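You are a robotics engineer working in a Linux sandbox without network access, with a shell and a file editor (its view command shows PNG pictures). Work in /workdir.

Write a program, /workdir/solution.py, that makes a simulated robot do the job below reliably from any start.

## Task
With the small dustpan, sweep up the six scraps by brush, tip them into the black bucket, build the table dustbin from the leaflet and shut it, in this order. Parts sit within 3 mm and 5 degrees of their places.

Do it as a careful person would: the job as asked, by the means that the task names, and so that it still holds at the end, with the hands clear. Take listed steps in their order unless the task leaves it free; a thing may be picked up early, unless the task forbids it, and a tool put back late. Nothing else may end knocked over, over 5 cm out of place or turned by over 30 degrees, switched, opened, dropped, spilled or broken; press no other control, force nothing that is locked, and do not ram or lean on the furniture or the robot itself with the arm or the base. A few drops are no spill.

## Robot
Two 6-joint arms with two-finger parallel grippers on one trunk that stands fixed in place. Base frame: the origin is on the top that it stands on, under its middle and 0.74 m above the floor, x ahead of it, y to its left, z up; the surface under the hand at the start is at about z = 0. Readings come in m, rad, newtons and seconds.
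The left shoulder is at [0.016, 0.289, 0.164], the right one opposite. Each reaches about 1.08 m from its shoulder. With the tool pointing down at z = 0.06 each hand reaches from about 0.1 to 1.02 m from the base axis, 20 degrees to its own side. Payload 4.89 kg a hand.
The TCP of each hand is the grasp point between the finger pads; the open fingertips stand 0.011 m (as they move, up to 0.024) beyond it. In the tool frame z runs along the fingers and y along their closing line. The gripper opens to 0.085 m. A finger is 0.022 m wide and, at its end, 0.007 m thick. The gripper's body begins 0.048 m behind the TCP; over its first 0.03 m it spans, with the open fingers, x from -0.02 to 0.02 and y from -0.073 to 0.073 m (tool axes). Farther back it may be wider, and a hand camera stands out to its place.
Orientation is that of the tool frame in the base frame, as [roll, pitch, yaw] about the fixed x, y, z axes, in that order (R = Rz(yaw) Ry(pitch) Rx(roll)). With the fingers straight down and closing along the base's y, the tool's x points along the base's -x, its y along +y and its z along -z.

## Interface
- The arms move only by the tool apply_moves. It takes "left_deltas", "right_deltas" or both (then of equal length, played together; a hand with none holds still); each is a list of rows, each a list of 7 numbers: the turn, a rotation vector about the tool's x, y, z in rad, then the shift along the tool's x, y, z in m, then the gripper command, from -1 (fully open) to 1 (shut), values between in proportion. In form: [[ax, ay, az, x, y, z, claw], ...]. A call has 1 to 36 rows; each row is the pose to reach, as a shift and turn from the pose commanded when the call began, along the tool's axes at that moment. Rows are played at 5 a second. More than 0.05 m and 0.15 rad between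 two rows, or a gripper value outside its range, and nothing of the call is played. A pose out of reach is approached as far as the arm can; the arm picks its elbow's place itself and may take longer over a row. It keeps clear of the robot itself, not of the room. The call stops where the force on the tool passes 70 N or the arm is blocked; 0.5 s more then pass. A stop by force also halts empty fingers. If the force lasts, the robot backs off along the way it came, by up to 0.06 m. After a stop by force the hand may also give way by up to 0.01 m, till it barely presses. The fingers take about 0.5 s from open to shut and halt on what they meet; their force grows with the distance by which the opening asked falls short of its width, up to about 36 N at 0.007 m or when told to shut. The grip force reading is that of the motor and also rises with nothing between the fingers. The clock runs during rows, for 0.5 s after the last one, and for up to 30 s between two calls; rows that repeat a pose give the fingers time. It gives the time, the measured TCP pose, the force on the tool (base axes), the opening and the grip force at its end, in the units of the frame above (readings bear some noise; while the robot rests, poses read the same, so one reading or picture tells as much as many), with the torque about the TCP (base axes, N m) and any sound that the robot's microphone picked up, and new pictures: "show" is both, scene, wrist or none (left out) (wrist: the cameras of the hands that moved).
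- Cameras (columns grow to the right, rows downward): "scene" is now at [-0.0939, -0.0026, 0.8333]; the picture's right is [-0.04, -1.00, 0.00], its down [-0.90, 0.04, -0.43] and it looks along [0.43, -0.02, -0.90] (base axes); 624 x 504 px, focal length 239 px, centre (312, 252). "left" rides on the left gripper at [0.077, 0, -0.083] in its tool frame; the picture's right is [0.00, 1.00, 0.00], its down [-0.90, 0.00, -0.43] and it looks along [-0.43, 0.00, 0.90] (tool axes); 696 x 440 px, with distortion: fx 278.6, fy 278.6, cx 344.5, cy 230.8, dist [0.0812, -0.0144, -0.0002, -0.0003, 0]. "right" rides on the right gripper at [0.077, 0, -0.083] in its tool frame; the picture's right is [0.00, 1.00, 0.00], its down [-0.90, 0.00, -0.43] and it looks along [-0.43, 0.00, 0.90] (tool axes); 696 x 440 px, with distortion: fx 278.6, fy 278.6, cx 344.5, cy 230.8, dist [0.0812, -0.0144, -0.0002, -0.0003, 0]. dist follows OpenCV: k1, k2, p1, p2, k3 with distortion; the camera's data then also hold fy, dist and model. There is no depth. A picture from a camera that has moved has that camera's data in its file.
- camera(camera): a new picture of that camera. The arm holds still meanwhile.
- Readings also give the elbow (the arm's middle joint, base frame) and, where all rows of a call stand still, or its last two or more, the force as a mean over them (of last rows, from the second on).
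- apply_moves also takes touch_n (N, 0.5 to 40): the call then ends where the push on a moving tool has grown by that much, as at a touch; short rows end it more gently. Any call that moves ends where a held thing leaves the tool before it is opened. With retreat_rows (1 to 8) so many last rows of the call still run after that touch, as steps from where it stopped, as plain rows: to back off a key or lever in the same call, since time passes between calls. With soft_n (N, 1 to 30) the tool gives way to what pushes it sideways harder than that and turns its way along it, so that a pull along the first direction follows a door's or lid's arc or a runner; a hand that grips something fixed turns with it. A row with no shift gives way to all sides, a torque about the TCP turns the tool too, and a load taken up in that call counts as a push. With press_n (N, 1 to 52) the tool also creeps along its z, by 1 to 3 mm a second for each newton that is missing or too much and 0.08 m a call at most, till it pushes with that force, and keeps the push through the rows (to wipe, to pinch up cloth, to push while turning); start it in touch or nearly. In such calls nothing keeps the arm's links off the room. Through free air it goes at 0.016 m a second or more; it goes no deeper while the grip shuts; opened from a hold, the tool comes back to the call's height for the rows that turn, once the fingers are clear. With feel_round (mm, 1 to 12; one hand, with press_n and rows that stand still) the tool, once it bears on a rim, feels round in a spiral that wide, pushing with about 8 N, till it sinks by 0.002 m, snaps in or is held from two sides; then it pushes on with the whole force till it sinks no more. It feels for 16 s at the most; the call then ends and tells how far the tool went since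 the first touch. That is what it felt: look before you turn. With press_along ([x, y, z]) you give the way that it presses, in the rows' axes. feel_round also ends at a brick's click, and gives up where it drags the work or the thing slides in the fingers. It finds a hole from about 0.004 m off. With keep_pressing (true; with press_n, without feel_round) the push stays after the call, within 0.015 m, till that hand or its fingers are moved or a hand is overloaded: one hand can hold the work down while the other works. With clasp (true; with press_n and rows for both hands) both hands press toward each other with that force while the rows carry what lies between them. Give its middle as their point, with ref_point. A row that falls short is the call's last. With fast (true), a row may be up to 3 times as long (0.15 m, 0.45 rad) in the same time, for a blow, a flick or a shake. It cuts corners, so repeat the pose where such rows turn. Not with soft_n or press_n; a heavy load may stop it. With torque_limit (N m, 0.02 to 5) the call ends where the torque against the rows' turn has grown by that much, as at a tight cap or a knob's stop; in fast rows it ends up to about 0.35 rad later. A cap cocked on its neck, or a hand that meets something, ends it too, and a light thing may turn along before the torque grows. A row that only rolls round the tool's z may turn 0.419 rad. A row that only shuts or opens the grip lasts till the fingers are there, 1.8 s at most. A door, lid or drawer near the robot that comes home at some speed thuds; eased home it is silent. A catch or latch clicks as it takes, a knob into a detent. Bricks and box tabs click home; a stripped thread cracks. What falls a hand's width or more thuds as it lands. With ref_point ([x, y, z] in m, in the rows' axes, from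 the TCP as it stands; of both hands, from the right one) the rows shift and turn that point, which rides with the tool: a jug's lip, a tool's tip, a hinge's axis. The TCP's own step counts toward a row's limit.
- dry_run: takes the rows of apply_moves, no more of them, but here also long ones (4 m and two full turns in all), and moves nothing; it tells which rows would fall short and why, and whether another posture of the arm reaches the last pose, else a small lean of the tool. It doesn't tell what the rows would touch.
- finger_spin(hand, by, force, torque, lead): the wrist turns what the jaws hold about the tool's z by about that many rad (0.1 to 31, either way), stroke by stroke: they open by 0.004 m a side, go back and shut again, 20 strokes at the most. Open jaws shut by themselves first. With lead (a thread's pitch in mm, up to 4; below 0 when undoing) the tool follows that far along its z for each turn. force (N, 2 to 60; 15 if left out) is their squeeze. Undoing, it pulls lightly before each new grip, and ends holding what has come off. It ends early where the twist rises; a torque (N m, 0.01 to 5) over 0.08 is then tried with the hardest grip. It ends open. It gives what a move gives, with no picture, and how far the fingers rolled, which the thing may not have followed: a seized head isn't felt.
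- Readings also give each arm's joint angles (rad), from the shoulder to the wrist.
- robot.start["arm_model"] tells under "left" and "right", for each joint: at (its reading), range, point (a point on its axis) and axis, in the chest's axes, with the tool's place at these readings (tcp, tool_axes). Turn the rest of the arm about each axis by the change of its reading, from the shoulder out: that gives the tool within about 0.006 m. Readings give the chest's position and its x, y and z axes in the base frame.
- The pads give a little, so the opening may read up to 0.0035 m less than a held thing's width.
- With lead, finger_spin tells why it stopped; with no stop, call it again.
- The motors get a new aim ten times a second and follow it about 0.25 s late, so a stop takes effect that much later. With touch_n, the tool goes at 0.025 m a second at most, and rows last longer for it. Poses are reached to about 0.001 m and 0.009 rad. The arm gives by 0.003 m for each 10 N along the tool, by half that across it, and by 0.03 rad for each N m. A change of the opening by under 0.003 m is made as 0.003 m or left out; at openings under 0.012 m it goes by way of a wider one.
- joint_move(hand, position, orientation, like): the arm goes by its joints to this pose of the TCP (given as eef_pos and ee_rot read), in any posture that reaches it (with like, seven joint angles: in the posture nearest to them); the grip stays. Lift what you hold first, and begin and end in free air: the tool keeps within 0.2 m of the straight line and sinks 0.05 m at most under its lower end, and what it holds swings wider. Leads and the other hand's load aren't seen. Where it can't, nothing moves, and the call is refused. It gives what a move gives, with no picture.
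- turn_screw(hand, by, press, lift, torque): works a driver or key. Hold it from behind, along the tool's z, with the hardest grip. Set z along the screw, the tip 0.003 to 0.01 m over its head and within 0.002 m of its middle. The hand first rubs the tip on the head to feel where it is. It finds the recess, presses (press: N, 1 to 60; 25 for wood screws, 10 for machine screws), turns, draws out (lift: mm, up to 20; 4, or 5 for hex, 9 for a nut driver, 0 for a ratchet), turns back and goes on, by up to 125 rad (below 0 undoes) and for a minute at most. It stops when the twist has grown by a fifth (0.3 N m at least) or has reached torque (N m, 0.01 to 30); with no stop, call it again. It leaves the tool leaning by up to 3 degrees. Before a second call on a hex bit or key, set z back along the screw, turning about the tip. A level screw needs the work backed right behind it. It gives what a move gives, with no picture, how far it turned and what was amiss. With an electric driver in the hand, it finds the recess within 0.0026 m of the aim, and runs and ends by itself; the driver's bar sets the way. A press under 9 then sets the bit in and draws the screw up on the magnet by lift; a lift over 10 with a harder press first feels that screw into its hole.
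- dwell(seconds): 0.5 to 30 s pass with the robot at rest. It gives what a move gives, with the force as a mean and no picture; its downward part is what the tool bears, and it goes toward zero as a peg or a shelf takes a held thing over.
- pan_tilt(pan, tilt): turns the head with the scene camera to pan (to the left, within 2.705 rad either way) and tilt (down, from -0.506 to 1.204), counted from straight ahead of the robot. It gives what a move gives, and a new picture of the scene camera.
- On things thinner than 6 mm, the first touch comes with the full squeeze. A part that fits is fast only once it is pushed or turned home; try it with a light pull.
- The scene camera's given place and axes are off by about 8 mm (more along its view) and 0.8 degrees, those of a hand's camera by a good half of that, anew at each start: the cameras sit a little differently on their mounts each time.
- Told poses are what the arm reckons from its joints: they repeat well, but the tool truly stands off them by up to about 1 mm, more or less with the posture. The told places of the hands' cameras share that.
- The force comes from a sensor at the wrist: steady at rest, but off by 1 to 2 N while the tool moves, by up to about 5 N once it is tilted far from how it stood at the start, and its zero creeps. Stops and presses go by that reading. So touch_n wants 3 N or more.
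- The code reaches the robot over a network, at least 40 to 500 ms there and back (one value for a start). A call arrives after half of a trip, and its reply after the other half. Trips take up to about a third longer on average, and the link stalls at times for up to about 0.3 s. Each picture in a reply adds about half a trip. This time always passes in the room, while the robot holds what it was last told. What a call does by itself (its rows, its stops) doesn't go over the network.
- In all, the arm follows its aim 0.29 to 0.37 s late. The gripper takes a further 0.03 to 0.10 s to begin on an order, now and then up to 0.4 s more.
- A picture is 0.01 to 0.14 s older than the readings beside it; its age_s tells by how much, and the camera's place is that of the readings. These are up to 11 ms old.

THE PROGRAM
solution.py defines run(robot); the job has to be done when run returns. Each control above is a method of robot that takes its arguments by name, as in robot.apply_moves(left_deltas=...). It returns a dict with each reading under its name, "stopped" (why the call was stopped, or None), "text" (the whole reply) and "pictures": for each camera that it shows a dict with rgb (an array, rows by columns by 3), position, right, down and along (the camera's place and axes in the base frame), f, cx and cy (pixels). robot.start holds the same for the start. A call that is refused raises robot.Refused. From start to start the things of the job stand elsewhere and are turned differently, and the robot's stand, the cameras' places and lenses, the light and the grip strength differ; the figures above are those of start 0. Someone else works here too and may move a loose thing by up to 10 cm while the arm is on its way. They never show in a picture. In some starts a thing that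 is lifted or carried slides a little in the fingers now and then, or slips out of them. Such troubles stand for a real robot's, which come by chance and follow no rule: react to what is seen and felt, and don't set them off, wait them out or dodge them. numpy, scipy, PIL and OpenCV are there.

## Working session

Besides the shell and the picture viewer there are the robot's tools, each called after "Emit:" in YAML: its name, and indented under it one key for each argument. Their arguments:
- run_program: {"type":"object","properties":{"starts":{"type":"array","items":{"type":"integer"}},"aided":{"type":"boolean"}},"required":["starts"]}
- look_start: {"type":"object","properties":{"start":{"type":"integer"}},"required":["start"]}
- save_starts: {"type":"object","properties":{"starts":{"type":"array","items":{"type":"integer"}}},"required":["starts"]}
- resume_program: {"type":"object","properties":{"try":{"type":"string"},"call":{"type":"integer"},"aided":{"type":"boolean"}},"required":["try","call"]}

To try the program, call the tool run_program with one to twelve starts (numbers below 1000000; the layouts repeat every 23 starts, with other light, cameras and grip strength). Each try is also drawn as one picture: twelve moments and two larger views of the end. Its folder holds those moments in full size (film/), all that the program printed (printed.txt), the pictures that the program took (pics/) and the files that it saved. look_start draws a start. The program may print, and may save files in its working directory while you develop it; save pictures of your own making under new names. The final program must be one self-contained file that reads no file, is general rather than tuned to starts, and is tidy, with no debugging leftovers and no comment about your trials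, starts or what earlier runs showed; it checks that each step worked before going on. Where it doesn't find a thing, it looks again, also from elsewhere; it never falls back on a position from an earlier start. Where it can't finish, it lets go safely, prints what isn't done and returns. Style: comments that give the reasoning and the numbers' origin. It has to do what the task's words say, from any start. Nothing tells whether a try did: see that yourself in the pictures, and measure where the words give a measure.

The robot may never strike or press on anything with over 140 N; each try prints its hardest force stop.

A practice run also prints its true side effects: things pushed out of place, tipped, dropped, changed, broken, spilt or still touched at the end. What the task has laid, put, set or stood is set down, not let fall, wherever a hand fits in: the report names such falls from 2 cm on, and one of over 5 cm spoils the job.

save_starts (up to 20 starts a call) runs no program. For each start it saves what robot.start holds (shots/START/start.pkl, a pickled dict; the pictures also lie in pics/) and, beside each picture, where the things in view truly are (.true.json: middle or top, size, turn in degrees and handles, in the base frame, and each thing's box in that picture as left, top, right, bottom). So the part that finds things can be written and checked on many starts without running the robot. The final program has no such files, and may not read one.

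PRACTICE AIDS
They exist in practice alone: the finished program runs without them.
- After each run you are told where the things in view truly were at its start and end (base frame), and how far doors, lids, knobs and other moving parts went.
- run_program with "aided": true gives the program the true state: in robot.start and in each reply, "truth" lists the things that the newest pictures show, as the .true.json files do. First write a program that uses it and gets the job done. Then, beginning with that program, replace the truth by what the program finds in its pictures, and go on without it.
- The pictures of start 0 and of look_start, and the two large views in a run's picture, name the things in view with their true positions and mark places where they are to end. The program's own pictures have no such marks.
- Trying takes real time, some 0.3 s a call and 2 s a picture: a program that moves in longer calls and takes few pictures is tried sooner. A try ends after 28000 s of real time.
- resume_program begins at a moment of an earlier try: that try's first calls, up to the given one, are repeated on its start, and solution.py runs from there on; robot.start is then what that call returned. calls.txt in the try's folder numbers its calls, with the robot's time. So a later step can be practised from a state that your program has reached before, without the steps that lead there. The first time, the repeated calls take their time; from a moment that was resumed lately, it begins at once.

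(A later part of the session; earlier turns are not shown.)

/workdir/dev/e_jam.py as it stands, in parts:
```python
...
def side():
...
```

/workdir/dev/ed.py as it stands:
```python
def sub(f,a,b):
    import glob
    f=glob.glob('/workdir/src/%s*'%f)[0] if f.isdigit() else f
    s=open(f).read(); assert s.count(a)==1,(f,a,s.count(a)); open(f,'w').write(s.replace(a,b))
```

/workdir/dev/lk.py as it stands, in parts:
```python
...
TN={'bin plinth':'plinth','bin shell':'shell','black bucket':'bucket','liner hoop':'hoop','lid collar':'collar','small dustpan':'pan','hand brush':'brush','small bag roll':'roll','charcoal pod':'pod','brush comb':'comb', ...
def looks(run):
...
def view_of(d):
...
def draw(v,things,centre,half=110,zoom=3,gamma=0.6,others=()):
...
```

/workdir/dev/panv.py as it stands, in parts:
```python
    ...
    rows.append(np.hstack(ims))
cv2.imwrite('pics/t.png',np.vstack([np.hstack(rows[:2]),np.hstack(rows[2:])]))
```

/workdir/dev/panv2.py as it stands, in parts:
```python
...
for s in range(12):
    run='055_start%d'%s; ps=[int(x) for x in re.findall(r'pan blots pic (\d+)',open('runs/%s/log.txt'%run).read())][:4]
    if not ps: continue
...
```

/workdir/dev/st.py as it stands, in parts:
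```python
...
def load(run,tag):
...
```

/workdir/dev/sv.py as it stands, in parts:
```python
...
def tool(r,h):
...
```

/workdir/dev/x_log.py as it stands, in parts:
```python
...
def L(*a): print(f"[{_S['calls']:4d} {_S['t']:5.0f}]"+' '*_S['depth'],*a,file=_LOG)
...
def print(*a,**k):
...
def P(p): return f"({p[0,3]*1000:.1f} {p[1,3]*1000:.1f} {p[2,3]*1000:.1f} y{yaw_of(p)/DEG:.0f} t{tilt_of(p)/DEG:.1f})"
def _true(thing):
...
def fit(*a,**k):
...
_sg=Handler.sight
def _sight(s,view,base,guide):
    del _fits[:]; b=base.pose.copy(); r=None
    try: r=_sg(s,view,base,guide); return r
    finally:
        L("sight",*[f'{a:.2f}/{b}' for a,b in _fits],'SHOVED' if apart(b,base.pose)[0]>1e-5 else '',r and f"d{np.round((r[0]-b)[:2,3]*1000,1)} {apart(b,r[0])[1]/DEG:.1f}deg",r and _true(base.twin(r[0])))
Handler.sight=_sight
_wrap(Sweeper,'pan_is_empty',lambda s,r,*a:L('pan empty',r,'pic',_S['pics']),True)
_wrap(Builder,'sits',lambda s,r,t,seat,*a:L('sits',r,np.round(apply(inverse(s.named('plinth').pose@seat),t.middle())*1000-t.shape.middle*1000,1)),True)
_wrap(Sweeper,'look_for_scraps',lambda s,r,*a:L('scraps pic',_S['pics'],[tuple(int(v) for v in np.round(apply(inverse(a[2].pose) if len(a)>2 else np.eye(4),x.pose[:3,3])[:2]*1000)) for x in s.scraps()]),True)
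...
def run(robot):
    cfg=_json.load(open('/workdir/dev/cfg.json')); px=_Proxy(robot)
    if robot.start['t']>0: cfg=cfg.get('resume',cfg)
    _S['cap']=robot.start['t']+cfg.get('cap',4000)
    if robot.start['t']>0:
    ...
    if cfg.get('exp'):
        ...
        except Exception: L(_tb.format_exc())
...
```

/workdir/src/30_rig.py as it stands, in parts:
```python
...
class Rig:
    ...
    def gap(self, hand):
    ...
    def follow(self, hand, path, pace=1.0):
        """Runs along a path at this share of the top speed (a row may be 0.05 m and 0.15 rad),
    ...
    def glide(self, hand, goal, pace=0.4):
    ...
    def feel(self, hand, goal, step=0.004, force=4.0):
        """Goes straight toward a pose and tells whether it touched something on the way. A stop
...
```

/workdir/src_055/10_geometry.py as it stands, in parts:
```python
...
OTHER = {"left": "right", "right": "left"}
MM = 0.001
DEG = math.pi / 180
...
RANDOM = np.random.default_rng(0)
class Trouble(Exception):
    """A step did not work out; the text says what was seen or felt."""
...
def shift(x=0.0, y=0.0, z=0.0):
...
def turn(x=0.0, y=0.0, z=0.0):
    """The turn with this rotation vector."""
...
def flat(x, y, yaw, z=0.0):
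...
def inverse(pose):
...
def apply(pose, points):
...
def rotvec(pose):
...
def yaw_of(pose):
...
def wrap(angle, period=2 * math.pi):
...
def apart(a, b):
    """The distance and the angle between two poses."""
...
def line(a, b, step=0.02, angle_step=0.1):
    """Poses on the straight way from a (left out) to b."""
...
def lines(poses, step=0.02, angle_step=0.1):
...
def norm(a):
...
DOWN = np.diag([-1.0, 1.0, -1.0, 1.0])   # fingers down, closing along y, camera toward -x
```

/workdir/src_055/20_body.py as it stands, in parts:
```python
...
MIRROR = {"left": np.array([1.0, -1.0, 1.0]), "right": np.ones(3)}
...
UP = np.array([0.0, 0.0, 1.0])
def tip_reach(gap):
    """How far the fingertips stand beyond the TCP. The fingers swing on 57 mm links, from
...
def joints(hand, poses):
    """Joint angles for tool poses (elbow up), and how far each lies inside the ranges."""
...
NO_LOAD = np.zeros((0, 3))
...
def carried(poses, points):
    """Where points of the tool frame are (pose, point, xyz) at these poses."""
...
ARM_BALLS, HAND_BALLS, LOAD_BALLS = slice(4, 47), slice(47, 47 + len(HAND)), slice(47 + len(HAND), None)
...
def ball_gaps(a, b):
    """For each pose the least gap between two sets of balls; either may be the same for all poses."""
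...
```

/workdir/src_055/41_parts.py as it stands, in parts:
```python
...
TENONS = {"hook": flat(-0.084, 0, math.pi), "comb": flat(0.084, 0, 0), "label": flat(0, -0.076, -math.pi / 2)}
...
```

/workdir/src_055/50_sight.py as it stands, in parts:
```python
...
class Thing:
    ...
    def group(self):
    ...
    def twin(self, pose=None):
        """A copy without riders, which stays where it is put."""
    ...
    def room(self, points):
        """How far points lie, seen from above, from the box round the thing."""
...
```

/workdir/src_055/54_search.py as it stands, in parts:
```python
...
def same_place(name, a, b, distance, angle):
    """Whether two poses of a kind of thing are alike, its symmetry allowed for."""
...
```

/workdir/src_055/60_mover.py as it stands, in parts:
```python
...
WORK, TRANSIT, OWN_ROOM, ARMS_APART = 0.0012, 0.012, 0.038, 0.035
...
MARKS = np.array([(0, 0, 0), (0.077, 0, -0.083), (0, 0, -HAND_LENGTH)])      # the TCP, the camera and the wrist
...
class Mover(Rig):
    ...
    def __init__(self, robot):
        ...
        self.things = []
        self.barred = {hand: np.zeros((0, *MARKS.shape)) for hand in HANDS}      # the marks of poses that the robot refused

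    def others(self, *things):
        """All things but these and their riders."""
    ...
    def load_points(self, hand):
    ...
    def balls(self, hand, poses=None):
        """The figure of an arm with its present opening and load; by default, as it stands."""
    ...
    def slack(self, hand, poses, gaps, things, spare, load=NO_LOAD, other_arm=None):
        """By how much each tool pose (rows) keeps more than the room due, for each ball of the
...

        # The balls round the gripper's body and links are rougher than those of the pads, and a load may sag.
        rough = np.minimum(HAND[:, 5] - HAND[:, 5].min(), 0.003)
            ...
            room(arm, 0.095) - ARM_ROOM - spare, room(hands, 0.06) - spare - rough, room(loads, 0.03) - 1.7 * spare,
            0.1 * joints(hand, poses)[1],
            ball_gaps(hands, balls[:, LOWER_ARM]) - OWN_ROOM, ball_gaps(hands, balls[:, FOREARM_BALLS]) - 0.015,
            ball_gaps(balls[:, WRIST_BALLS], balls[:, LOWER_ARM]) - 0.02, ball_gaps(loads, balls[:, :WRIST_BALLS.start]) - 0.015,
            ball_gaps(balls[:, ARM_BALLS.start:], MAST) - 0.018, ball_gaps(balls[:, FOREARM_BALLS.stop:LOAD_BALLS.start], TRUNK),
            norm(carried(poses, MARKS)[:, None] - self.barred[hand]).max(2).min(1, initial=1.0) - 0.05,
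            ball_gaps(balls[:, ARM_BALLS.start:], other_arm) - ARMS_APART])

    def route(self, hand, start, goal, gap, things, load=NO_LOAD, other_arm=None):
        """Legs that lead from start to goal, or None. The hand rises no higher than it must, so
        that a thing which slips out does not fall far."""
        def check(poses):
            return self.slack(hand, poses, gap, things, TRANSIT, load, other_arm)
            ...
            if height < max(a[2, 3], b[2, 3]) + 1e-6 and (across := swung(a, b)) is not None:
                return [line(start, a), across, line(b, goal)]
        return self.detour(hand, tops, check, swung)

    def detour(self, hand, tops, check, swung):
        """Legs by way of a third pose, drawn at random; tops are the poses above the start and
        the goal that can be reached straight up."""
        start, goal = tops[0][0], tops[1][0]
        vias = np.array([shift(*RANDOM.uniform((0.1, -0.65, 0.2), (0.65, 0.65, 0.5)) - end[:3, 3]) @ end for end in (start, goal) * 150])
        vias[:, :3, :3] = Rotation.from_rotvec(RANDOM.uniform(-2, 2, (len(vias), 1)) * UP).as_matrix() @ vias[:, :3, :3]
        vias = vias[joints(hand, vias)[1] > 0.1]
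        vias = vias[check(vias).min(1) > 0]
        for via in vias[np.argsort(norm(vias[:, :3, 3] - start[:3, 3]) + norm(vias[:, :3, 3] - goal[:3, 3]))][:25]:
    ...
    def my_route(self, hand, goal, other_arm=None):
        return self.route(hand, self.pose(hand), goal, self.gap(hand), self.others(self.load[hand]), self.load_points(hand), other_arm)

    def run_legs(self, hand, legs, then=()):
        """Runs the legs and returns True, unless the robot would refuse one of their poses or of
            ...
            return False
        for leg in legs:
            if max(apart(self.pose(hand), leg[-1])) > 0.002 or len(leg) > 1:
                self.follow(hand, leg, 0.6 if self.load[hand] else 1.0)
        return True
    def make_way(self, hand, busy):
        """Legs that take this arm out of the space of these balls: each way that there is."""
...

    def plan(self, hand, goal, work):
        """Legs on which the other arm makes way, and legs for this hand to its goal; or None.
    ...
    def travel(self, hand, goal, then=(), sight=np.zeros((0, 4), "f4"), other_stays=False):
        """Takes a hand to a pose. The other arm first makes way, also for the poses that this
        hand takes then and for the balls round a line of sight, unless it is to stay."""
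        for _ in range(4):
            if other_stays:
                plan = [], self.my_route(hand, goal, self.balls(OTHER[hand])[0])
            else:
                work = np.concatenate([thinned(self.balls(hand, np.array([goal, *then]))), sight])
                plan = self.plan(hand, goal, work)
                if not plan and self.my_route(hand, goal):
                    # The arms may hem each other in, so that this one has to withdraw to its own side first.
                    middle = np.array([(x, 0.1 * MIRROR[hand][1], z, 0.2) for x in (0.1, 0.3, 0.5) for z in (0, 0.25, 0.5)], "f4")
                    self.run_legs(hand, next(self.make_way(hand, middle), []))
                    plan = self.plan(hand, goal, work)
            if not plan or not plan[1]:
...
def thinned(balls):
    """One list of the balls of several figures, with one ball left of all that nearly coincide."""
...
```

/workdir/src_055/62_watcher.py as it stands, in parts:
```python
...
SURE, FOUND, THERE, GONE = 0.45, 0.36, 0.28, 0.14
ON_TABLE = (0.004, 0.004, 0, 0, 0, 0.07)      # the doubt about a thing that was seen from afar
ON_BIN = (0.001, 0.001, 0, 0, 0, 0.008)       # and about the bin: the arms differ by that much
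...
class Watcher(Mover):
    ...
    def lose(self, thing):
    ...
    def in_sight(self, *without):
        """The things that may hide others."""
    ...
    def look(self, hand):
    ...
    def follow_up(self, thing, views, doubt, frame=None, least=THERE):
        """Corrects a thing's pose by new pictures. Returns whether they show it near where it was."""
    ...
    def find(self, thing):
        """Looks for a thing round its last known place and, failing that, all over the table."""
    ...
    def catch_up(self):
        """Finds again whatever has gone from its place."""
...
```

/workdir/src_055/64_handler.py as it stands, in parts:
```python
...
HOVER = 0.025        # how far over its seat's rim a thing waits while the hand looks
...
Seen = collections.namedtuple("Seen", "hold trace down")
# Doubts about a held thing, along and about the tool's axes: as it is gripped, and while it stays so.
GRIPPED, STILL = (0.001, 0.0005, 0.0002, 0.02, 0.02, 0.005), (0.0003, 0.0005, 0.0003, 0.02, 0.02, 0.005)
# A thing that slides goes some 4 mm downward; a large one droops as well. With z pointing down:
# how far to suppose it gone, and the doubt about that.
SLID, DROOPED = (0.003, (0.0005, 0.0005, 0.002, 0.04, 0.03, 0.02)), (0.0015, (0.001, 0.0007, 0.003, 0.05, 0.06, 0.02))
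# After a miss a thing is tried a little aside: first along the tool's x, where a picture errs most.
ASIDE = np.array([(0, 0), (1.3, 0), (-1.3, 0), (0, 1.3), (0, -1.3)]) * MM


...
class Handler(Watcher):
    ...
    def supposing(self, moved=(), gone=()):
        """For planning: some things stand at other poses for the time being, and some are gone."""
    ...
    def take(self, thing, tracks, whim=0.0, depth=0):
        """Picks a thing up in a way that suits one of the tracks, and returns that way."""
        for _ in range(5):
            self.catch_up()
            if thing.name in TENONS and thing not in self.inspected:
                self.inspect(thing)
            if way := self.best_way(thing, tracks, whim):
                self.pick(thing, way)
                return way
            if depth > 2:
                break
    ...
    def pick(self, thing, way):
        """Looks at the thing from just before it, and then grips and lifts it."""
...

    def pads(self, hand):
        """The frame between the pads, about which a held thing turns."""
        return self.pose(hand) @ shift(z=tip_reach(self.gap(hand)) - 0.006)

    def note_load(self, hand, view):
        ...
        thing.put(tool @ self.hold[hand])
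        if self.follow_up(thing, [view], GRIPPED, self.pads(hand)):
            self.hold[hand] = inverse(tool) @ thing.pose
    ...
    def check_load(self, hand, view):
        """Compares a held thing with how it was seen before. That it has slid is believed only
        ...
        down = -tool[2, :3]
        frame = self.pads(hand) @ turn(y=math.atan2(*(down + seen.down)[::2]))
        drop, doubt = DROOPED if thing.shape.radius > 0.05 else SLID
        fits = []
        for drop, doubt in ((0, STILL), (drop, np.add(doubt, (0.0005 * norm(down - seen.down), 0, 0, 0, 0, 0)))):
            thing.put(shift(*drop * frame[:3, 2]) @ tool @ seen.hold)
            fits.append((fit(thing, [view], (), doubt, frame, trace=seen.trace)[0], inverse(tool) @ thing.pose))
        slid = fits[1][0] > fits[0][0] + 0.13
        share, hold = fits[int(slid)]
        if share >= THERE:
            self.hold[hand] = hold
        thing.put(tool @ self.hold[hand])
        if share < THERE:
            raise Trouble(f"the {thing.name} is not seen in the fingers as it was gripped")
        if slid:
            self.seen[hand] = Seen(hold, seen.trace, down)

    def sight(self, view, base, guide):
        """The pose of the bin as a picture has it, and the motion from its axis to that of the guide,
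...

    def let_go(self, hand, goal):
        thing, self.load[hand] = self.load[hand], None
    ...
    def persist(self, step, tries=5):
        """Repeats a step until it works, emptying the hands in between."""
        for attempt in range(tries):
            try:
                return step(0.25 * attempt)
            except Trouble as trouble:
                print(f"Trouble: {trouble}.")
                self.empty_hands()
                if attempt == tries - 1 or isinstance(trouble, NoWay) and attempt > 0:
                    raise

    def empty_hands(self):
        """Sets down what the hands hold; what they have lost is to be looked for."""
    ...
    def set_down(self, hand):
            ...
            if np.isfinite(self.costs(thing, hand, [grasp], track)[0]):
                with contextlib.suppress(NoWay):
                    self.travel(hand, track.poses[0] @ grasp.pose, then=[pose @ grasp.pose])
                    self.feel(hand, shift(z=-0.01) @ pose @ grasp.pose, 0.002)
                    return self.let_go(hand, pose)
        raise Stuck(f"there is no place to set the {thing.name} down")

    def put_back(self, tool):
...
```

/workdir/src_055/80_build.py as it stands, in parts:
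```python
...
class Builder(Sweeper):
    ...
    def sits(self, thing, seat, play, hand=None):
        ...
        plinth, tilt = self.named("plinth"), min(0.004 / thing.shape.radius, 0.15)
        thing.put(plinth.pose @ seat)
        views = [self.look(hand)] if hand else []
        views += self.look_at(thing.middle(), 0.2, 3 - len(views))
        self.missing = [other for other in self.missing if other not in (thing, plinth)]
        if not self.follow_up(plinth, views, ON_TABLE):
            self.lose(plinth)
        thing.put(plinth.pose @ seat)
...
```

```bash
cd /workdir; python3 - <<'E'
import sys; sys.path.insert(0,'dev')
from ed import sub
sub('60','''      # the marks of poses that the robot refused
''','''      # the marks of poses that the robot refused
        self.trail = collections.deque(maxlen=6)      # the last paths, each with the hand that went along it
''')
sub('60','''        # The balls round the gripper's body and links are rougher''','''        # A small load is not carried over a deep thing, from which it could not be got out again.
        small = len(load) and norm(np.ptp(load, axis=0)) < 0.125
        mouths = [thing.room(loads[..., :3]).min(1) - spare / 2 for thing in things if small and thing.name in ("bucket", "shell")]
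        # The balls round the gripper's body and links are rougher''')
sub('60','''            0.1 * joints(hand, poses)[1],
''','''            0.1 * joints(hand, poses)[1], *mouths,
''')
sub('60','''            norm(carried(poses, MARKS)[:, None] - self.barred[hand]).max(2).min(1, initial=1.0) - 0.05,
            ball_gaps(balls[:, ARM_BALLS.start:], other_arm) - ARMS_APART])

    def route(self, hand, start, goal, gap, things, load=NO_LOAD, other_arm=None):
        """Legs that lead from start to goal, or None. The hand rises no higher than it must, so
        that a thing which slips out does not fall far."""
''','''            self.off_barred(hand, poses), ball_gaps(balls[:, ARM_BALLS.start:], other_arm) - ARMS_APART])

    def off_barred(self, hand, poses):
        return norm(carried(poses, MARKS)[:, None] - self.barred[hand]).max(2).min(1, initial=1.0) - 0.05

    def route(self, hand, start, goal, gap, things, load=NO_LOAD, other_arm=None, low=False):
        """Legs that lead from start to goal, or None. The hand rises no higher than it must, so that
        a thing which slips out does not fall far; to stay low it may also go round what is tall."""
''')
sub('60','''                return [line(start, a), across, line(b, goal)]
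        return self.detour(hand, tops, check, swung)

    def detour(self, hand, tops, check, swung):
        """Legs by way of a third pose, drawn at random; tops are the poses above the start and
        the goal that can be reached straight up."""
        start, goal = tops[0][0], tops[1][0]
        vias = np.array([shift(*RANDOM.uniform((0.1, -0.65, 0.2), (0.65, 0.65, 0.5)) - end[:3, 3]) @ end for end in (start, goal) * 150])
''','''                return [line(start, a), across, line(b, goal)]
            if low and 0.045 < height - ends[:, 2, 3].max() < 0.075 and (legs := self.detour(hand, tops, check, swung, (height - 0.03, height))):
                return legs
        return self.detour(hand, tops, check, swung, (0.2, 0.5))

    def detour(self, hand, tops, check, swung, heights):
        """Legs by way of a third pose, drawn at random between two heights; tops are the poses above
        the start and the goal that can be reached straight up."""
        start, goal = tops[0][0], tops[1][0]
        vias = np.array([shift(*RANDOM.uniform((0.1, -0.65, heights[0]), (0.65, 0.65, heights[1])) - end[:3, 3]) @ end for end in (start, goal) * 150])
''')
sub('60','''        return self.route(hand, self.pose(hand), goal, self.gap(hand), self.others(self.load[hand]), self.load_points(hand), other_arm)
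''','''        load = self.load[hand]
        return self.route(hand, self.pose(hand), goal, self.gap(hand), self.others(load), self.load_points(hand), other_arm, bool(load))
''')
sub('60','''        for leg in legs:
            if max(apart(self.pose(hand), leg[-1])) > 0.002 or len(leg) > 1:
''','''        if sum(map(len, legs)) > 1:
            self.trail.append((hand, np.concatenate([self.pose(hand)[None], *legs])))
        for leg in legs:
            if max(apart(self.pose(hand), leg[-1])) > 0.002 or len(leg) > 1:
''')
sub('60','''    def plan(self, hand, goal, work):''','''    def withdraw(self, hand):
        """Takes an arm to its own side. Where the arms hem each other in, they first go back the ways they came."""
        middle = np.array([(x, 0.1 * MIRROR[hand][1], z, 0.2) for x in (0.1, 0.3, 0.5) for z in (0, 0.25, 0.5)], "f4")
        while not (legs := next(self.make_way(hand, middle), [])) and self.trail:
            last, path = self.trail.pop()
            path = np.concatenate([line(self.pose(last), path[-1]), path[::-1]])
            if self.slack(last, path, self.gap(last), self.others(self.load[last]), 0, self.load_points(last),
                          self.balls(OTHER[last])[0]).min() > -0.003:
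                self.follow(last, path, 0.6)
        self.run_legs(hand, legs)

    def plan(self, hand, goal, work):''')
sub('60','''        for _ in range(4):
            if other_stays:
''','''        ahead = np.array([goal, *then])
        for _ in range(4):
            if self.off_barred(hand, ahead).min() < 0:
                break
            if other_stays:
''')
sub('60','thinned(self.balls(hand, np.array([goal, *then])))','thinned(self.balls(hand, ahead))')
sub('60','''                    # The arms may hem each other in, so that this one has to withdraw to its own side first.
                    middle = np.array([(x, 0.1 * MIRROR[hand][1], z, 0.2) for x in (0.1, 0.3, 0.5) for z in (0, 0.25, 0.5)], "f4")
                    self.run_legs(hand, next(self.make_way(hand, middle), []))
''','''                    self.withdraw(hand)
''')
# take / persist
sub('64','''        for _ in range(5):
            self.catch_up()
            if thing.name in TENONS''','''        for _ in range(8):
            self.catch_up()
            if thing.name in TENONS''')
sub('64','''                self.pick(thing, way)
                return way
''','''                with contextlib.suppress(NoWay):
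                    self.pick(thing, way)
                    return way
                whim += 0.5
                continue
''')
sub('64','''        for attempt in range(tries):
            try:
                return step(0.25 * attempt)
            except Trouble as trouble:
                print(f"Trouble: {trouble}.")
                self.empty_hands()
                if attempt == tries - 1 or isinstance(trouble, NoWay) and attempt > 0:
                    raise
''','''        dead_ends = 0
        for attempt in range(tries):
            try:
                return step(0.25 * attempt)
            except Trouble as trouble:
                print(f"Trouble: {trouble}.")
                self.empty_hands()
                dead_ends += isinstance(trouble, NoWay)
                if attempt == tries - 1 or dead_ends == 3:
                    raise
''')
# note_load
sub('64','''# Doubts about a held thing, along and about the tool's axes: as it is gripped, and while it stays so.
GRIPPED, STILL = (0.001, 0.0005, 0.0002, 0.02, 0.02, 0.005), (0.0003, 0.0005, 0.0003, 0.02, 0.02, 0.005)
''','''# Doubts about a held thing, with y along the closing line and z pointing down: as it is gripped
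# and still stands, and while it stays so in the fingers.
GRIPPED, STILL = (0.001, 0.0005, 0.0002, 0.003, 0.003, 0.015), (0.0003, 0.0005, 0.0003, 0.02, 0.02, 0.005)
''')
sub('64','''    def pads(self, hand):
        """The frame between the pads, about which a held thing turns."""
        return self.pose(hand) @ shift(z=tip_reach(self.gap(hand)) - 0.006)
''','''    def pads(self, hand, down):
        """The frame between the pads, about which a held thing turns, with its z toward this direction of the tool frame."""
        return self.pose(hand) @ shift(z=tip_reach(self.gap(hand)) - 0.006) @ turn(y=math.atan2(down[0], down[2]))
''')
sub('64','GRIPPED, self.pads(hand))','GRIPPED, self.pads(hand, -tool[2, :3]))')
sub('64','frame = self.pads(hand) @ turn(y=math.atan2(*(down + seen.down)[::2]))','frame = self.pads(hand, down + seen.down)')
# sight without the guide
s=open('src/64_handler.py').read()
a=s.index('    def sight(self'); b=s.index('    def let_go')
s=s[:a]+'''    def sight(self, view, base):
        """The pose of the bin as a picture has it. Each fit starts anew from the pose that several
        pictures gave; that the bin has been shoved is believed only if that suits the picture clearly better."""
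        fits = []
        for doubt in (ON_BIN, ON_TABLE):
            with self.supposing([(base, base.pose)]):
                fits.append((*fit(base, [view], self.in_sight(), doubt), base.pose.copy()))
        (share, count, pose), (other_share, other_count, shoved) = fits
        if other_share * min(other_count, count) > (share + 0.12) * count:
            share, pose = other_share, shoved
            base.put(shoved)
        if share < 0.75 * THERE:      # from above, many of its edges are black on black
            self.lose(base)
            raise Trouble("the bin is not where it was")
        return pose

    def aim(self, hand, poses, base):
        """Holds the thing at the first of its poses, which count from the base if there is one, by
        pictures that show both. Returns where those poses lie."""
        thing = self.load[hand]
        for _ in range(3):
            view = self.look(hand)
            self.check_load(hand, view)
            site = self.sight(view, base) if base else np.eye(4)
            distance, angle = apart(thing.pose, site @ poses[0])
            if distance < 0.004 and angle < 0.04:
                break
            self.glide(hand, site @ poses[0] @ inverse(self.hold[hand]))
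        return site @ poses

    def put(self, hand, track, base=None, guide=None):
        """Lowers the held thing along a track and lets go once it rests. With a base, the track is
        one on it, and the guide is a loose part of the base over which the thing has to go first."""
        thing, poses = self.load[hand], (inverse(base.pose) if base else np.eye(4)) @ np.array(track.poses)
        self.travel(hand, track.poses[0] @ inverse(self.hold[hand]), then=[track.poses[-1] @ inverse(self.hold[hand])])
        # A roll has its least play along the fingers' closing line, and a clip has twice the play of the others.
        for x, y, yaw in ASIDE[:, [1, 0, 2]] if thing.name == "roll" else ASIDE * (1.6 if thing.name in TENONS else 1):
            top, *_, goal = self.aim(hand, poses, base)
            rim = shift(z=-HOVER) @ top
            if guide:
                off = inverse(base.pose) @ guide.pose
                over = rim @ inverse(poses[0]) @ flat(*off[:2, 3], wrap(yaw_of(off), math.pi)) @ poses[0]
                way = [shift(z=0.006) @ over, shift(z=-0.004) @ over, shift(z=-0.006) @ rim]
            else:
                way = [shift(z=0.006) @ rim]
            beside = shift(*apply(turn(z=yaw_of(self.pose(hand) @ DOWN)), (x, y, 0))) @ flat(*goal[:2, 3], yaw) @ shift(*-goal[:2, 3])
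            tools = beside @ np.array(way + [shift(z=-0.004) @ goal, shift(z=-0.01) @ goal]) @ inverse(self.hold[hand])
            self.glide(hand, tools[0], 0.2)
            if base:      # a second, short move takes out what the first one missed
                self.glide(hand, tools[0], 0.2)
            touched = any(self.feel(hand, tool, 0.002) for tool in tools[1:])
            seated = goal[2, 3] + (min(0.004, (rim - goal)[2, 3] - 0.002) if base else 0.006)
            if seated < thing.pose[2, 3] < rim[2, 3] - 0.002:      # it has glanced off the rim
                touched = any(self.feel(hand, tool, 0.002) for tool in tools[-2:])
            if touched and thing.pose[2, 3] < seated:
                self.let_go(hand, goal)
                return
            self.glide(hand, shift(z=top[2, 3] - thing.pose[2, 3]) @ self.pose(hand), 0.2)
        raise Trouble(f"the {thing.name} does not go down into its place")

'''+s[b:]
open('src/64_handler.py','w').write(s)
sub('64','''# After a miss a thing is tried a little aside: first along the tool's x, where a picture errs most.
ASIDE = np.array([(0, 0), (1.3, 0), (-1.3, 0), (0, 1.3), (0, -1.3)]) * MM
''','''# After a miss a thing is tried a little aside and turned: first along the tool's x, where a picture errs most.
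ASIDE = np.array([(0, 0, 0), (1, 0, 0), (-1, 0, 0), (0, 1, 0), (0, -1, 0),
                  (1, 1, 1), (-1, -1, -1), (1, -1, -1), (-1, 1, 1)]) * (1.3 * MM, 1.3 * MM, 0.7 * DEG)
''')
sub('80','''        thing.put(plinth.pose @ seat)
        if not self.follow_up(thing, views, (0.004, 0.004, 0.004, tilt, tilt, tilt)):
            self.lose(thing)
        if thing in self.missing or not same_place(thing.name, thing.pose, plinth.pose @ seat, play, 5 * DEG):
            return False
''','''        fits = []
        for doubt in ((0.002, 0.002, 0, 0, 0, tilt / 2), (0.004, 0.004, 0.004, tilt, tilt, tilt)):
            thing.put(plinth.pose @ seat)
            fits.append((fit(thing, views, self.in_sight(), doubt)[0], thing.pose.copy()))
        # That it lies askew is believed only if that suits the pictures clearly better.
        share, pose = fits[int(fits[1][0] > fits[0][0] + 0.08)]
        thing.put(pose)
        if share < THERE:
            self.lose(thing)
        if thing in self.missing or not same_place(thing.name, thing.pose, plinth.pose @ seat, play, 5 * DEG):
            return False
''')
s=open('dev/x_log.py').read()
s=s.replace("def _sight(s,view,base,guide):","def _sight(s,view,base):").replace("r=_sg(s,view,base,guide)","r=_sg(s,view,base)").replace("""r and f"d{np.round((r[0]-b)[:2,3]*1000,1)} {apart(b,r[0])[1]/DEG:.1f}deg",r and _true(base.twin(r[0])))""","""r is not None and f"d{np.round((r-b)[:2,3]*1000,1)} {apart(b,r)[1]/DEG:.1f}deg"+_true(base.twin(r)))""")
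s=s.replace("L('sits',r,","L('sits',r,'pic',_S['pics'],*[f'{a:.2f}/{b}' for a,b in _fits[-2:]],P(t.pose),_true(t),")
open('dev/x_log.py','w').write(s)
E
export OMP_NUM_THREADS=1; python3 build.py; cat > dev/sitv.py <<'E'
import sys,re; sys.path.insert(0,'/workdir/dev')
from lk import *
for s in map(int,sys.argv[2:]):
    run='%s_start%d'%(sys.argv[1],s); lines=open('runs/%s/log.txt'%run).read().split('\n'); L=looks(run)
    for i,l in enumerate(lines):
        if ' sits ' not in l: continue
        m=[re.search(r'fu (\w+) pic(\d+)',x) for x in lines[i-3:i]]; m=[x for x in m if x][-1]; name,p=m[1],int(m[2])
        V=[view_of(L[k]) for k in (p-2,p-1,p)]; T=V[-1][1]; views=[v for v,_ in V]; pl=[t for t in T if t.name=='plinth'][0]
        c=[t for t in T if t.name==name and t not in pl.group()]; t=min(c,key=lambda t:norm(t.middle()-pl.middle()))
        seat=inverse(pl.pose)@t.pose; O=[x for x in T if x.name!='table']; fit(pl,views,O,ON_TABLE); tilt=min(0.004/t.shape.radius,0.15); o=''
        for doubt in ((0.002, 0.002, 0, 0, 0, tilt / 2), (0.004, 0.004, 0.004, tilt, tilt, tilt)):
            t.put(pl.pose@seat); sh=fit(t,views,O,doubt)[0]; d=inverse(pl.pose@seat)@t.pose
            o+=f" {sh:.2f} d{norm(apply(d,t.shape.middle)-t.shape.middle)*1000:.1f} a{norm(rotvec(d))/DEG:.1f} |"
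        print(s,name,o)
E
(python3 dev/sitv.py 055 0 1 2 7 > /tmp/a.txt & python3 dev/sitv.py 055 6 8 9 10 > /tmp/b.txt; wait); sort -k2,2 -s /tmp/a.txt /tmp/b.txt | awk '{printf "%s%s", $0, (NR%2?"   ":"\n")}'
```

```text
2606 lines
0 bucket  0.46 d0.9 a0.3 | 0.52 d0.8 a0.7 |   1 bucket  0.58 d0.4 a0.1 | 0.64 d0.6 a0.2 |
2 bucket  0.45 d0.9 a0.8 | 0.53 d2.0 a1.9 |   7 bucket  0.56 d0.2 a0.2 | 0.58 d0.4 a0.5 |
6 bucket  0.79 d1.1 a0.4 | 0.78 d1.1 a0.4 |   8 bucket  0.59 d0.8 a0.1 | 0.62 d0.8 a0.3 |
9 bucket  0.58 d1.0 a0.2 | 0.63 d1.1 a0.3 |   10 bucket  0.43 d1.1 a0.0 | 0.61 d1.5 a0.4 |
0 collar  0.36 d1.9 a0.0 | 0.42 d1.8 a2.2 |   1 collar  0.41 d0.2 a0.1 | 0.44 d0.5 a1.6 |
7 collar  0.36 d0.5 a0.3 | 0.40 d0.2 a2.0 |   8 collar  0.40 d0.5 a0.2 | 0.42 d1.0 a0.8 |
9 collar  0.33 d0.3 a0.2 | 0.35 d1.5 a1.5 |   10 collar  0.37 d1.1 a0.2 | 0.43 d1.4 a0.9 |
0 comb  0.68 d0.7 a0.1 | 0.69 d0.8 a1.5 |   1 comb  0.53 d0.9 a0.9 | 0.60 d1.2 a1.6 |
7 comb  0.50 d0.9 a0.5 | 0.60 d1.2 a1.5 |   8 comb  0.55 d0.4 a1.8 | 0.60 d0.8 a1.9 |
9 comb  0.70 d0.2 a0.3 | 0.70 d0.3 a1.5 |   10 comb  0.63 d0.7 a2.5 | 0.69 d1.1 a2.9 |
0 hook  0.44 d0.9 a0.9 | 0.55 d1.7 a1.1 |   1 hook  0.56 d2.9 a1.1 | 0.59 d2.7 a1.8 |
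7 hook  0.52 d0.1 a2.2 | 0.58 d0.6 a3.9 |   8 hook  0.50 d0.6 a2.4 | 0.56 d1.4 a2.5 |
9 hook  0.46 d1.8 a0.2 | 0.49 d2.1 a3.0 |   10 hook  0.58 d0.2 a0.1 | 0.59 d0.4 a0.7 |
0 hoop  0.47 d0.5 a1.1 | 0.53 d1.0 a1.2 |   1 hoop  0.51 d0.7 a0.2 | 0.59 d1.6 a0.1 |
2 hoop  0.44 d4.1 a0.5 | 0.54 d4.8 a1.0 |   7 hoop  0.51 d0.7 a0.3 | 0.61 d1.2 a0.6 |
6 hoop  0.38 d0.5 a0.0 | 0.55 d7.4 a1.0 |   8 hoop  0.54 d2.6 a0.3 | 0.55 d2.6 a0.3 |
9 hoop  0.51 d1.9 a0.1 | 0.53 d1.8 a0.5 |   10 hoop  0.46 d0.7 a0.1 | 0.62 d1.8 a1.0 |
0 label  0.51 d0.8 a0.6 | 0.54 d1.7 a3.5 |   1 label  0.54 d2.0 a1.5 | 0.61 d1.7 a2.1 |
7 label  0.47 d2.5 a0.4 | 0.55 d3.4 a10.9 |   7 label  0.46 d1.3 a0.2 | 0.59 d2.6 a9.3 |
7 label  0.55 d0.2 a0.6 | 0.57 d0.2 a1.2 |   8 label  0.50 d0.6 a0.6 | 0.52 d0.8 a1.8 |
9 label  0.56 d0.8 a0.3 | 0.62 d0.6 a2.3 |   10 label  0.54 d0.5 a0.4 | 0.59 d1.4 a2.3 |
0 pod  0.58 d0.7 a0.2 | 0.69 d1.7 a3.6 |   1 pod  0.77 d0.7 a0.5 | 0.77 d0.9 a2.7 |
2 pod  0.73 d0.5 a0.2 | 0.76 d0.7 a1.4 |   7 pod  0.69 d0.4 a0.7 | 0.69 d0.4 a2.9 |
6 pod  0.77 d0.4 a0.1 | 0.81 d0.4 a1.6 |   8 pod  0.79 d0.3 a0.1 | 0.81 d0.4 a1.2 |
9 pod  0.53 d0.4 a0.3 | 0.62 d1.4 a4.7 |   10 pod  0.72 d0.6 a0.2 | 0.73 d0.7 a1.2 |
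0 roll  0.50 d0.8 a0.5 | 0.54 d1.1 a1.8 |   0 roll  0.53 d0.4 a0.2 | 0.53 d0.5 a2.5 |
1 roll  0.67 d0.5 a0.1 | 0.68 d0.6 a0.3 |   1 roll  0.58 d1.3 a2.2 | 0.57 d1.2 a2.6 |
2 roll  0.68 d1.0 a0.1 | 0.72 d1.1 a0.6 |   2 roll  0.57 d0.4 a0.1 | 0.60 d0.8 a4.4 |
7 roll  0.51 d1.1 a1.6 | 0.58 d2.5 a5.2 |   7 roll  0.53 d0.5 a0.1 | 0.54 d2.4 a6.6 |
6 roll  0.70 d0.9 a0.3 | 0.70 d0.9 a2.5 |   6 roll  0.72 d0.2 a0.6 | 0.72 d0.4 a1.1 |
8 roll  0.65 d1.0 a1.3 | 0.66 d1.0 a1.3 |   8 roll  0.62 d0.7 a0.5 | 0.64 d0.7 a2.8 |
9 roll  0.54 d0.9 a0.5 | 0.57 d1.0 a1.7 |   9 roll  0.58 d0.7 a0.4 | 0.59 d1.0 a2.8 |
10 roll  0.57 d1.2 a2.1 | 0.54 d2.1 a2.1 |   10 roll  0.57 d1.6 a0.1 | 0.62 d2.2 a2.9 |
0 shell  0.46 d0.4 a0.1 | 0.48 d0.8 a0.4 |   1 shell  0.46 d0.2 a0.2 | 0.53 d0.5 a0.4 |
2 shell  0.50 d0.9 a0.5 | 0.54 d0.8 a0.6 |   7 shell  0.45 d0.6 a0.3 | 0.47 d0.7 a0.5 |
6 shell  0.60 d0.3 a0.2 | 0.61 d0.3 a0.2 |   8 shell  0.54 d0.2 a0.3 | 0.55 d0.3 a0.4 |
9 shell  0.46 d0.9 a0.0 | 0.50 d1.0 a0.3 |   10 shell  0.42 d1.5 a0.2 | 0.48 d0.4 a0.9 |
```

```bash
cd /workdir; export OMP_NUM_THREADS=1; python3 - <<'E'
import sys,re; sys.path.insert(0,'/workdir/dev')
from lk import *
from ed import sub
sub('80','fits[0][0] + 0.08','fits[0][0] + 0.15')
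run='055_start9'; lines=open('runs/%s/log.txt'%run).read().split('\n'); L=looks(run)
p=[int(re.search(r'fu collar pic(\d+)',lines[i-1])[1]) for i,l in enumerate(lines) if ' sits ' in l and 'fu collar' in lines[i-1]][0]
V=[view_of(L[k]) for k in (p-2,p-1,p)]; T=V[-1][1]; views=[v for v,_ in V]; N={t.name:t for t in T}; O=[x for x in T if x.name!='table']
fit(N['collar'],views,O,(0.002,0.002,0,0,0,0.02))
ims=[draw(v,[(N['collar'],(0,0,255)),(N['lid'],(0,255,0))],N['collar'].middle()+0.03*UP,150,2,0.6,O) for v in views]
raw=[draw(v,[],N['collar'].middle()+0.03*UP,150,2,0.6,O) for v in views]
cv2.imwrite('pics/t.png',np.vstack([np.hstack(ims),np.hstack(raw)]))
E
```

```text
(no output)
```

View /workdir/pics/t.png

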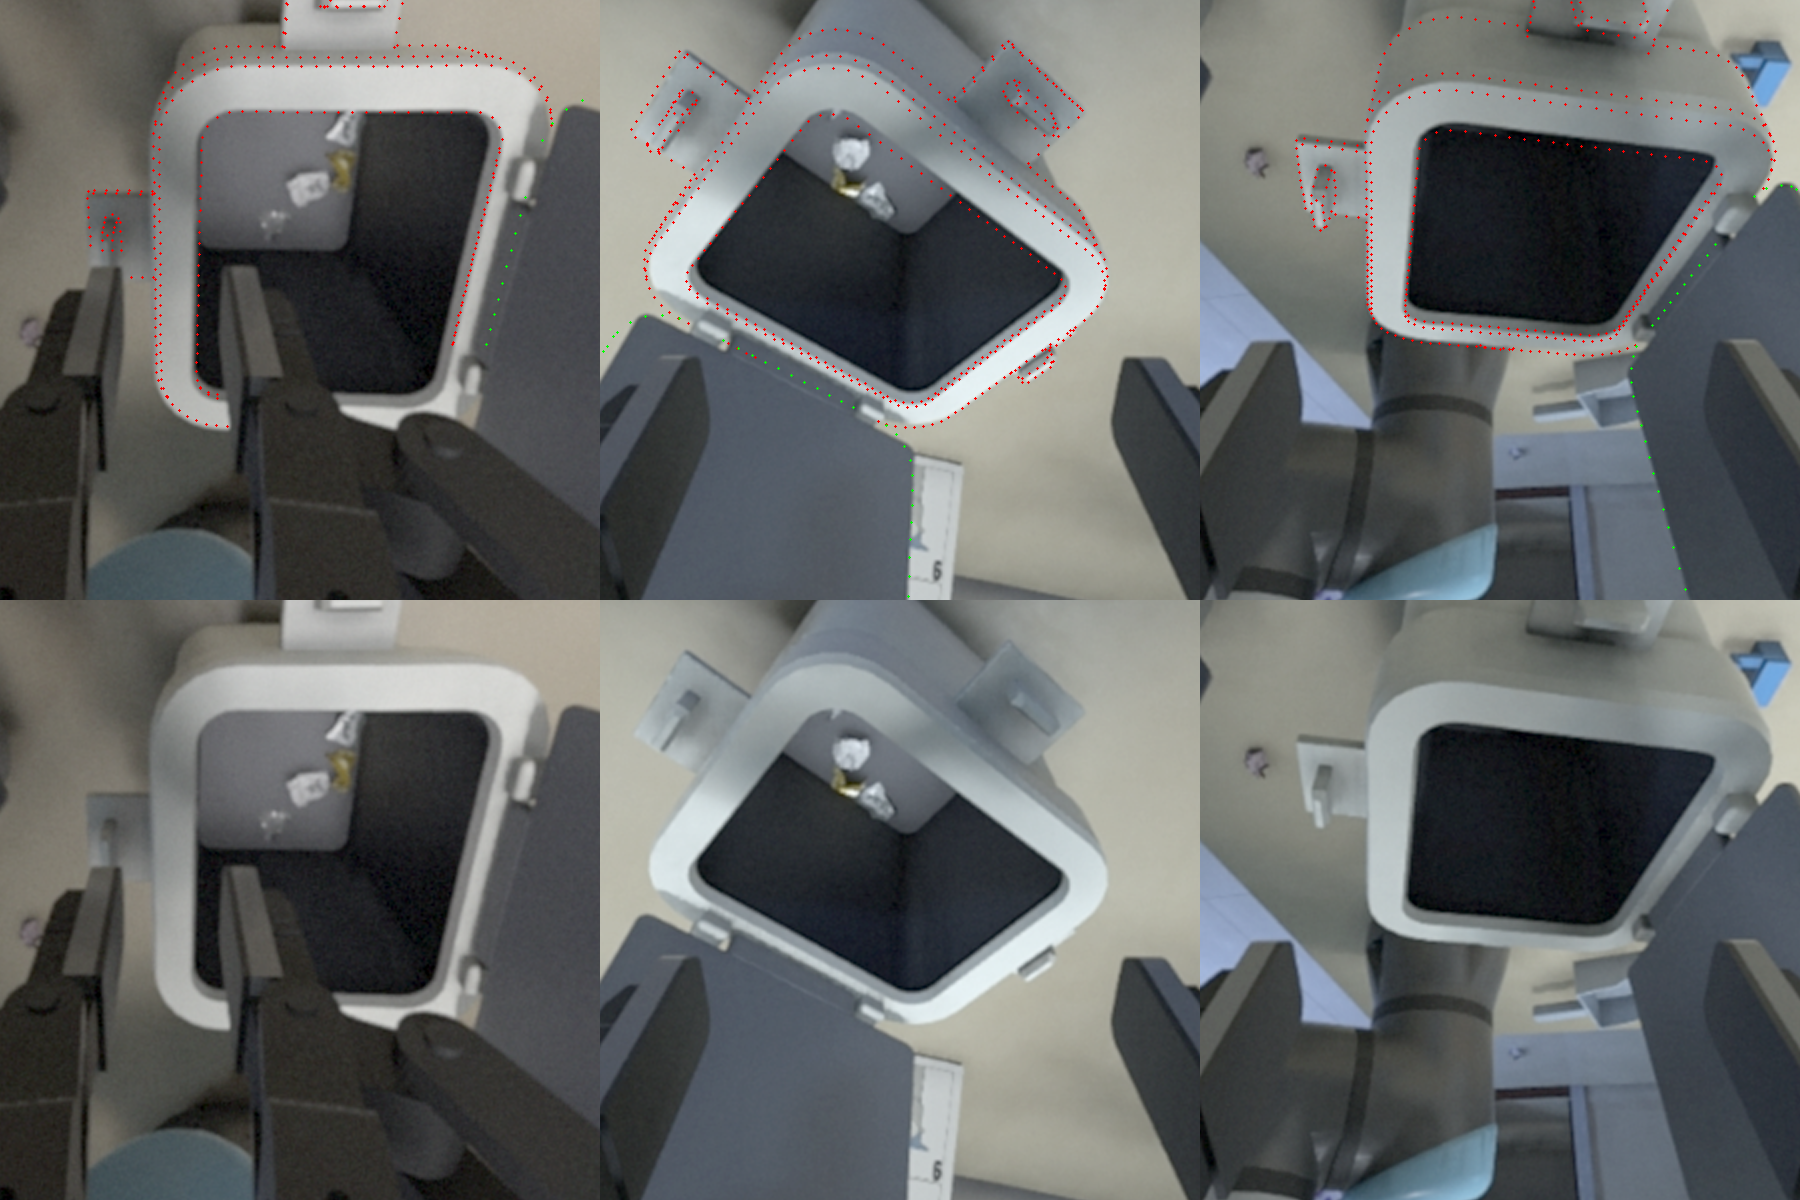

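```bash
cd /workdir; export OMP_NUM_THREADS=1; cat > dev/scr.py <<'E'
import sys,re,glob; sys.path.insert(0,'/workdir/dev')
from lk import *
for run in sorted(glob.glob('/workdir/runs/%s_start*'%sys.argv[1])):
    run=run.split('/')[-1]; L=looks(run); last={}
    for p in sorted(L):
        for t in L[p]['truth']:
            if t['name'] not in TN: last[t['name']]=(p,t['centre'])
    print(run,{k:(p,np.round(np.array(c)*1000).astype(int).tolist()) for k,(p,c) in last.items() if 'scrap' in k or 'wrap' in k or 'foil' in k} or last)
E
python3 dev/scr.py 055 | cut -c1-420 | head -3;  grep "scraps pic\|PRINT\|tip \|scan" runs/055_start9/log.txt | cut -c1-170
```

```text
055_start0 {'foil crumb': (181, [219, 40, 58]), 'torn wrapper corner': (178, [206, -5, 55]), 'milk sweet wrapper': (178, [214, -22, 55]), 'toffee wrapper': (161, [225, -38, 55])}
055_start1 {'torn wrapper corner': (220, [336, 9, 53]), 'milk sweet wrapper': (214, [295, 30, 55]), 'toffee wrapper': (218, [272, 38, 56]), 'foil crumb': (220, [328, -40, 55])}
055_start10 {'torn wrapper corner': (228, [171, -93, 53]), 'foil crumb': (226, [165, -71, 55]), 'toffee wrapper': (214, [173, -44, 56]), 'milk sweet wrapper': (214, [171, -61, 57])}
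[  70   144] scraps pic 15 [(182, -334), (162, -262), (298, -292), (224, -282), (248, -336), (262, -232)]
[ 157   350]  scraps pic 34 [(-65, -120), (-12, -67), (63, -139), (28, -198), (0, -133), (-34, -178)]
[ 186   414]  scraps pic 38 [(-65, -120), (62, -138), (-43, -75)]
[ 217   479]  scraps pic 42 [(62, -139)]
[ 258   559]  scraps pic 49 [(16, -15)]
[ 302   651]  scraps pic 56 []
[ 315   678] scan
[ 365   770] tip 0.0
[ 453   977]    PRINT Trouble: the right hand finds no way to [ 0.24 -0.6   0.07].
[ 516  1104] scan
[ 783  1614]  PRINT Trouble: the right hand stopped in row 10 (right hand): the held thing left the tool; the commanded pose is now the measured one.
```

```bash
cd /workdir; export OMP_NUM_THREADS=1; cat > dev/scr.py <<'E'
import sys,re,glob; sys.path.insert(0,'/workdir/dev')
from lk import *
for run in sorted(glob.glob('/workdir/runs/%s_start*'%sys.argv[1])):
    run=run.split('/')[-1]; L=looks(run); lines=open('/workdir/runs/%s/log.txt'%run).read(); i=lines.find('==== 2'); m=re.search(r'pic ?(\d+)',lines[i:]) if i>0 else None
    if not m: print(run,'-'); continue
    out=set()
    for p in sorted(L):
        if p<int(m[1]): continue
        b=[t for t in L[p]['things'] if t[0]=='bucket'][0][1][:3,3]
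        for t in L[p]['truth']:
            if t['name'] not in TN and ('wrapper' in t['name'] or 'crumb' in t['name']) and t['centre'][2]<0.03 and norm((t['centre']-b)[:2])>0.08: out.add((t['name'],)+tuple(np.round(t['centre'],2).tolist()))
    print(run,out)
E
python3 dev/scr.py 055; python3 - <<'E'
import sys; sys.path.insert(0,'/workdir/dev')
from lk import *
L=looks('055_start9')
for p in (15,34,38,42,49,56,64,67,70,96,100,104): print(p,[(t['name'][:6],np.round(np.array(t['centre'])*1000).astype(int).tolist()) for t in L[p]['truth'] if t['name'] not in TN and t['name'][:4] in ('foil','torn','milk','toff')])
E
```

```text
055_start0 set()
055_start1 set()
055_start10 set()
055_start11 -
055_start2 set()
055_start3 -
055_start4 -
055_start5 -
055_start6 set()
055_start7 set()
055_start8 set()
055_start9 {('paper crumb', 0.0, -0.14, 0.01)}
15 [('torn w', [297, -292, 6]), ('milk s', [224, -280, 7]), ('foil c', [250, -336, 5])]
34 []
38 [('toffee', [47, -195, 9])]
42 [('foil c', [49, -233, 10])]
49 []
56 [('foil c', [-63, -187, 10])]
64 [('torn w', [-69, -109, 9]), ('foil c', [-63, -187, 10])]
67 [('torn w', [-69, -109, 9]), ('foil c', [-63, -187, 10])]
70 [('toffee', [-94, -153, 9]), ('milk s', [-80, -124, 10]), ('foil c', [-63, -187, 10])]
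96 []
100 []
104 []
```

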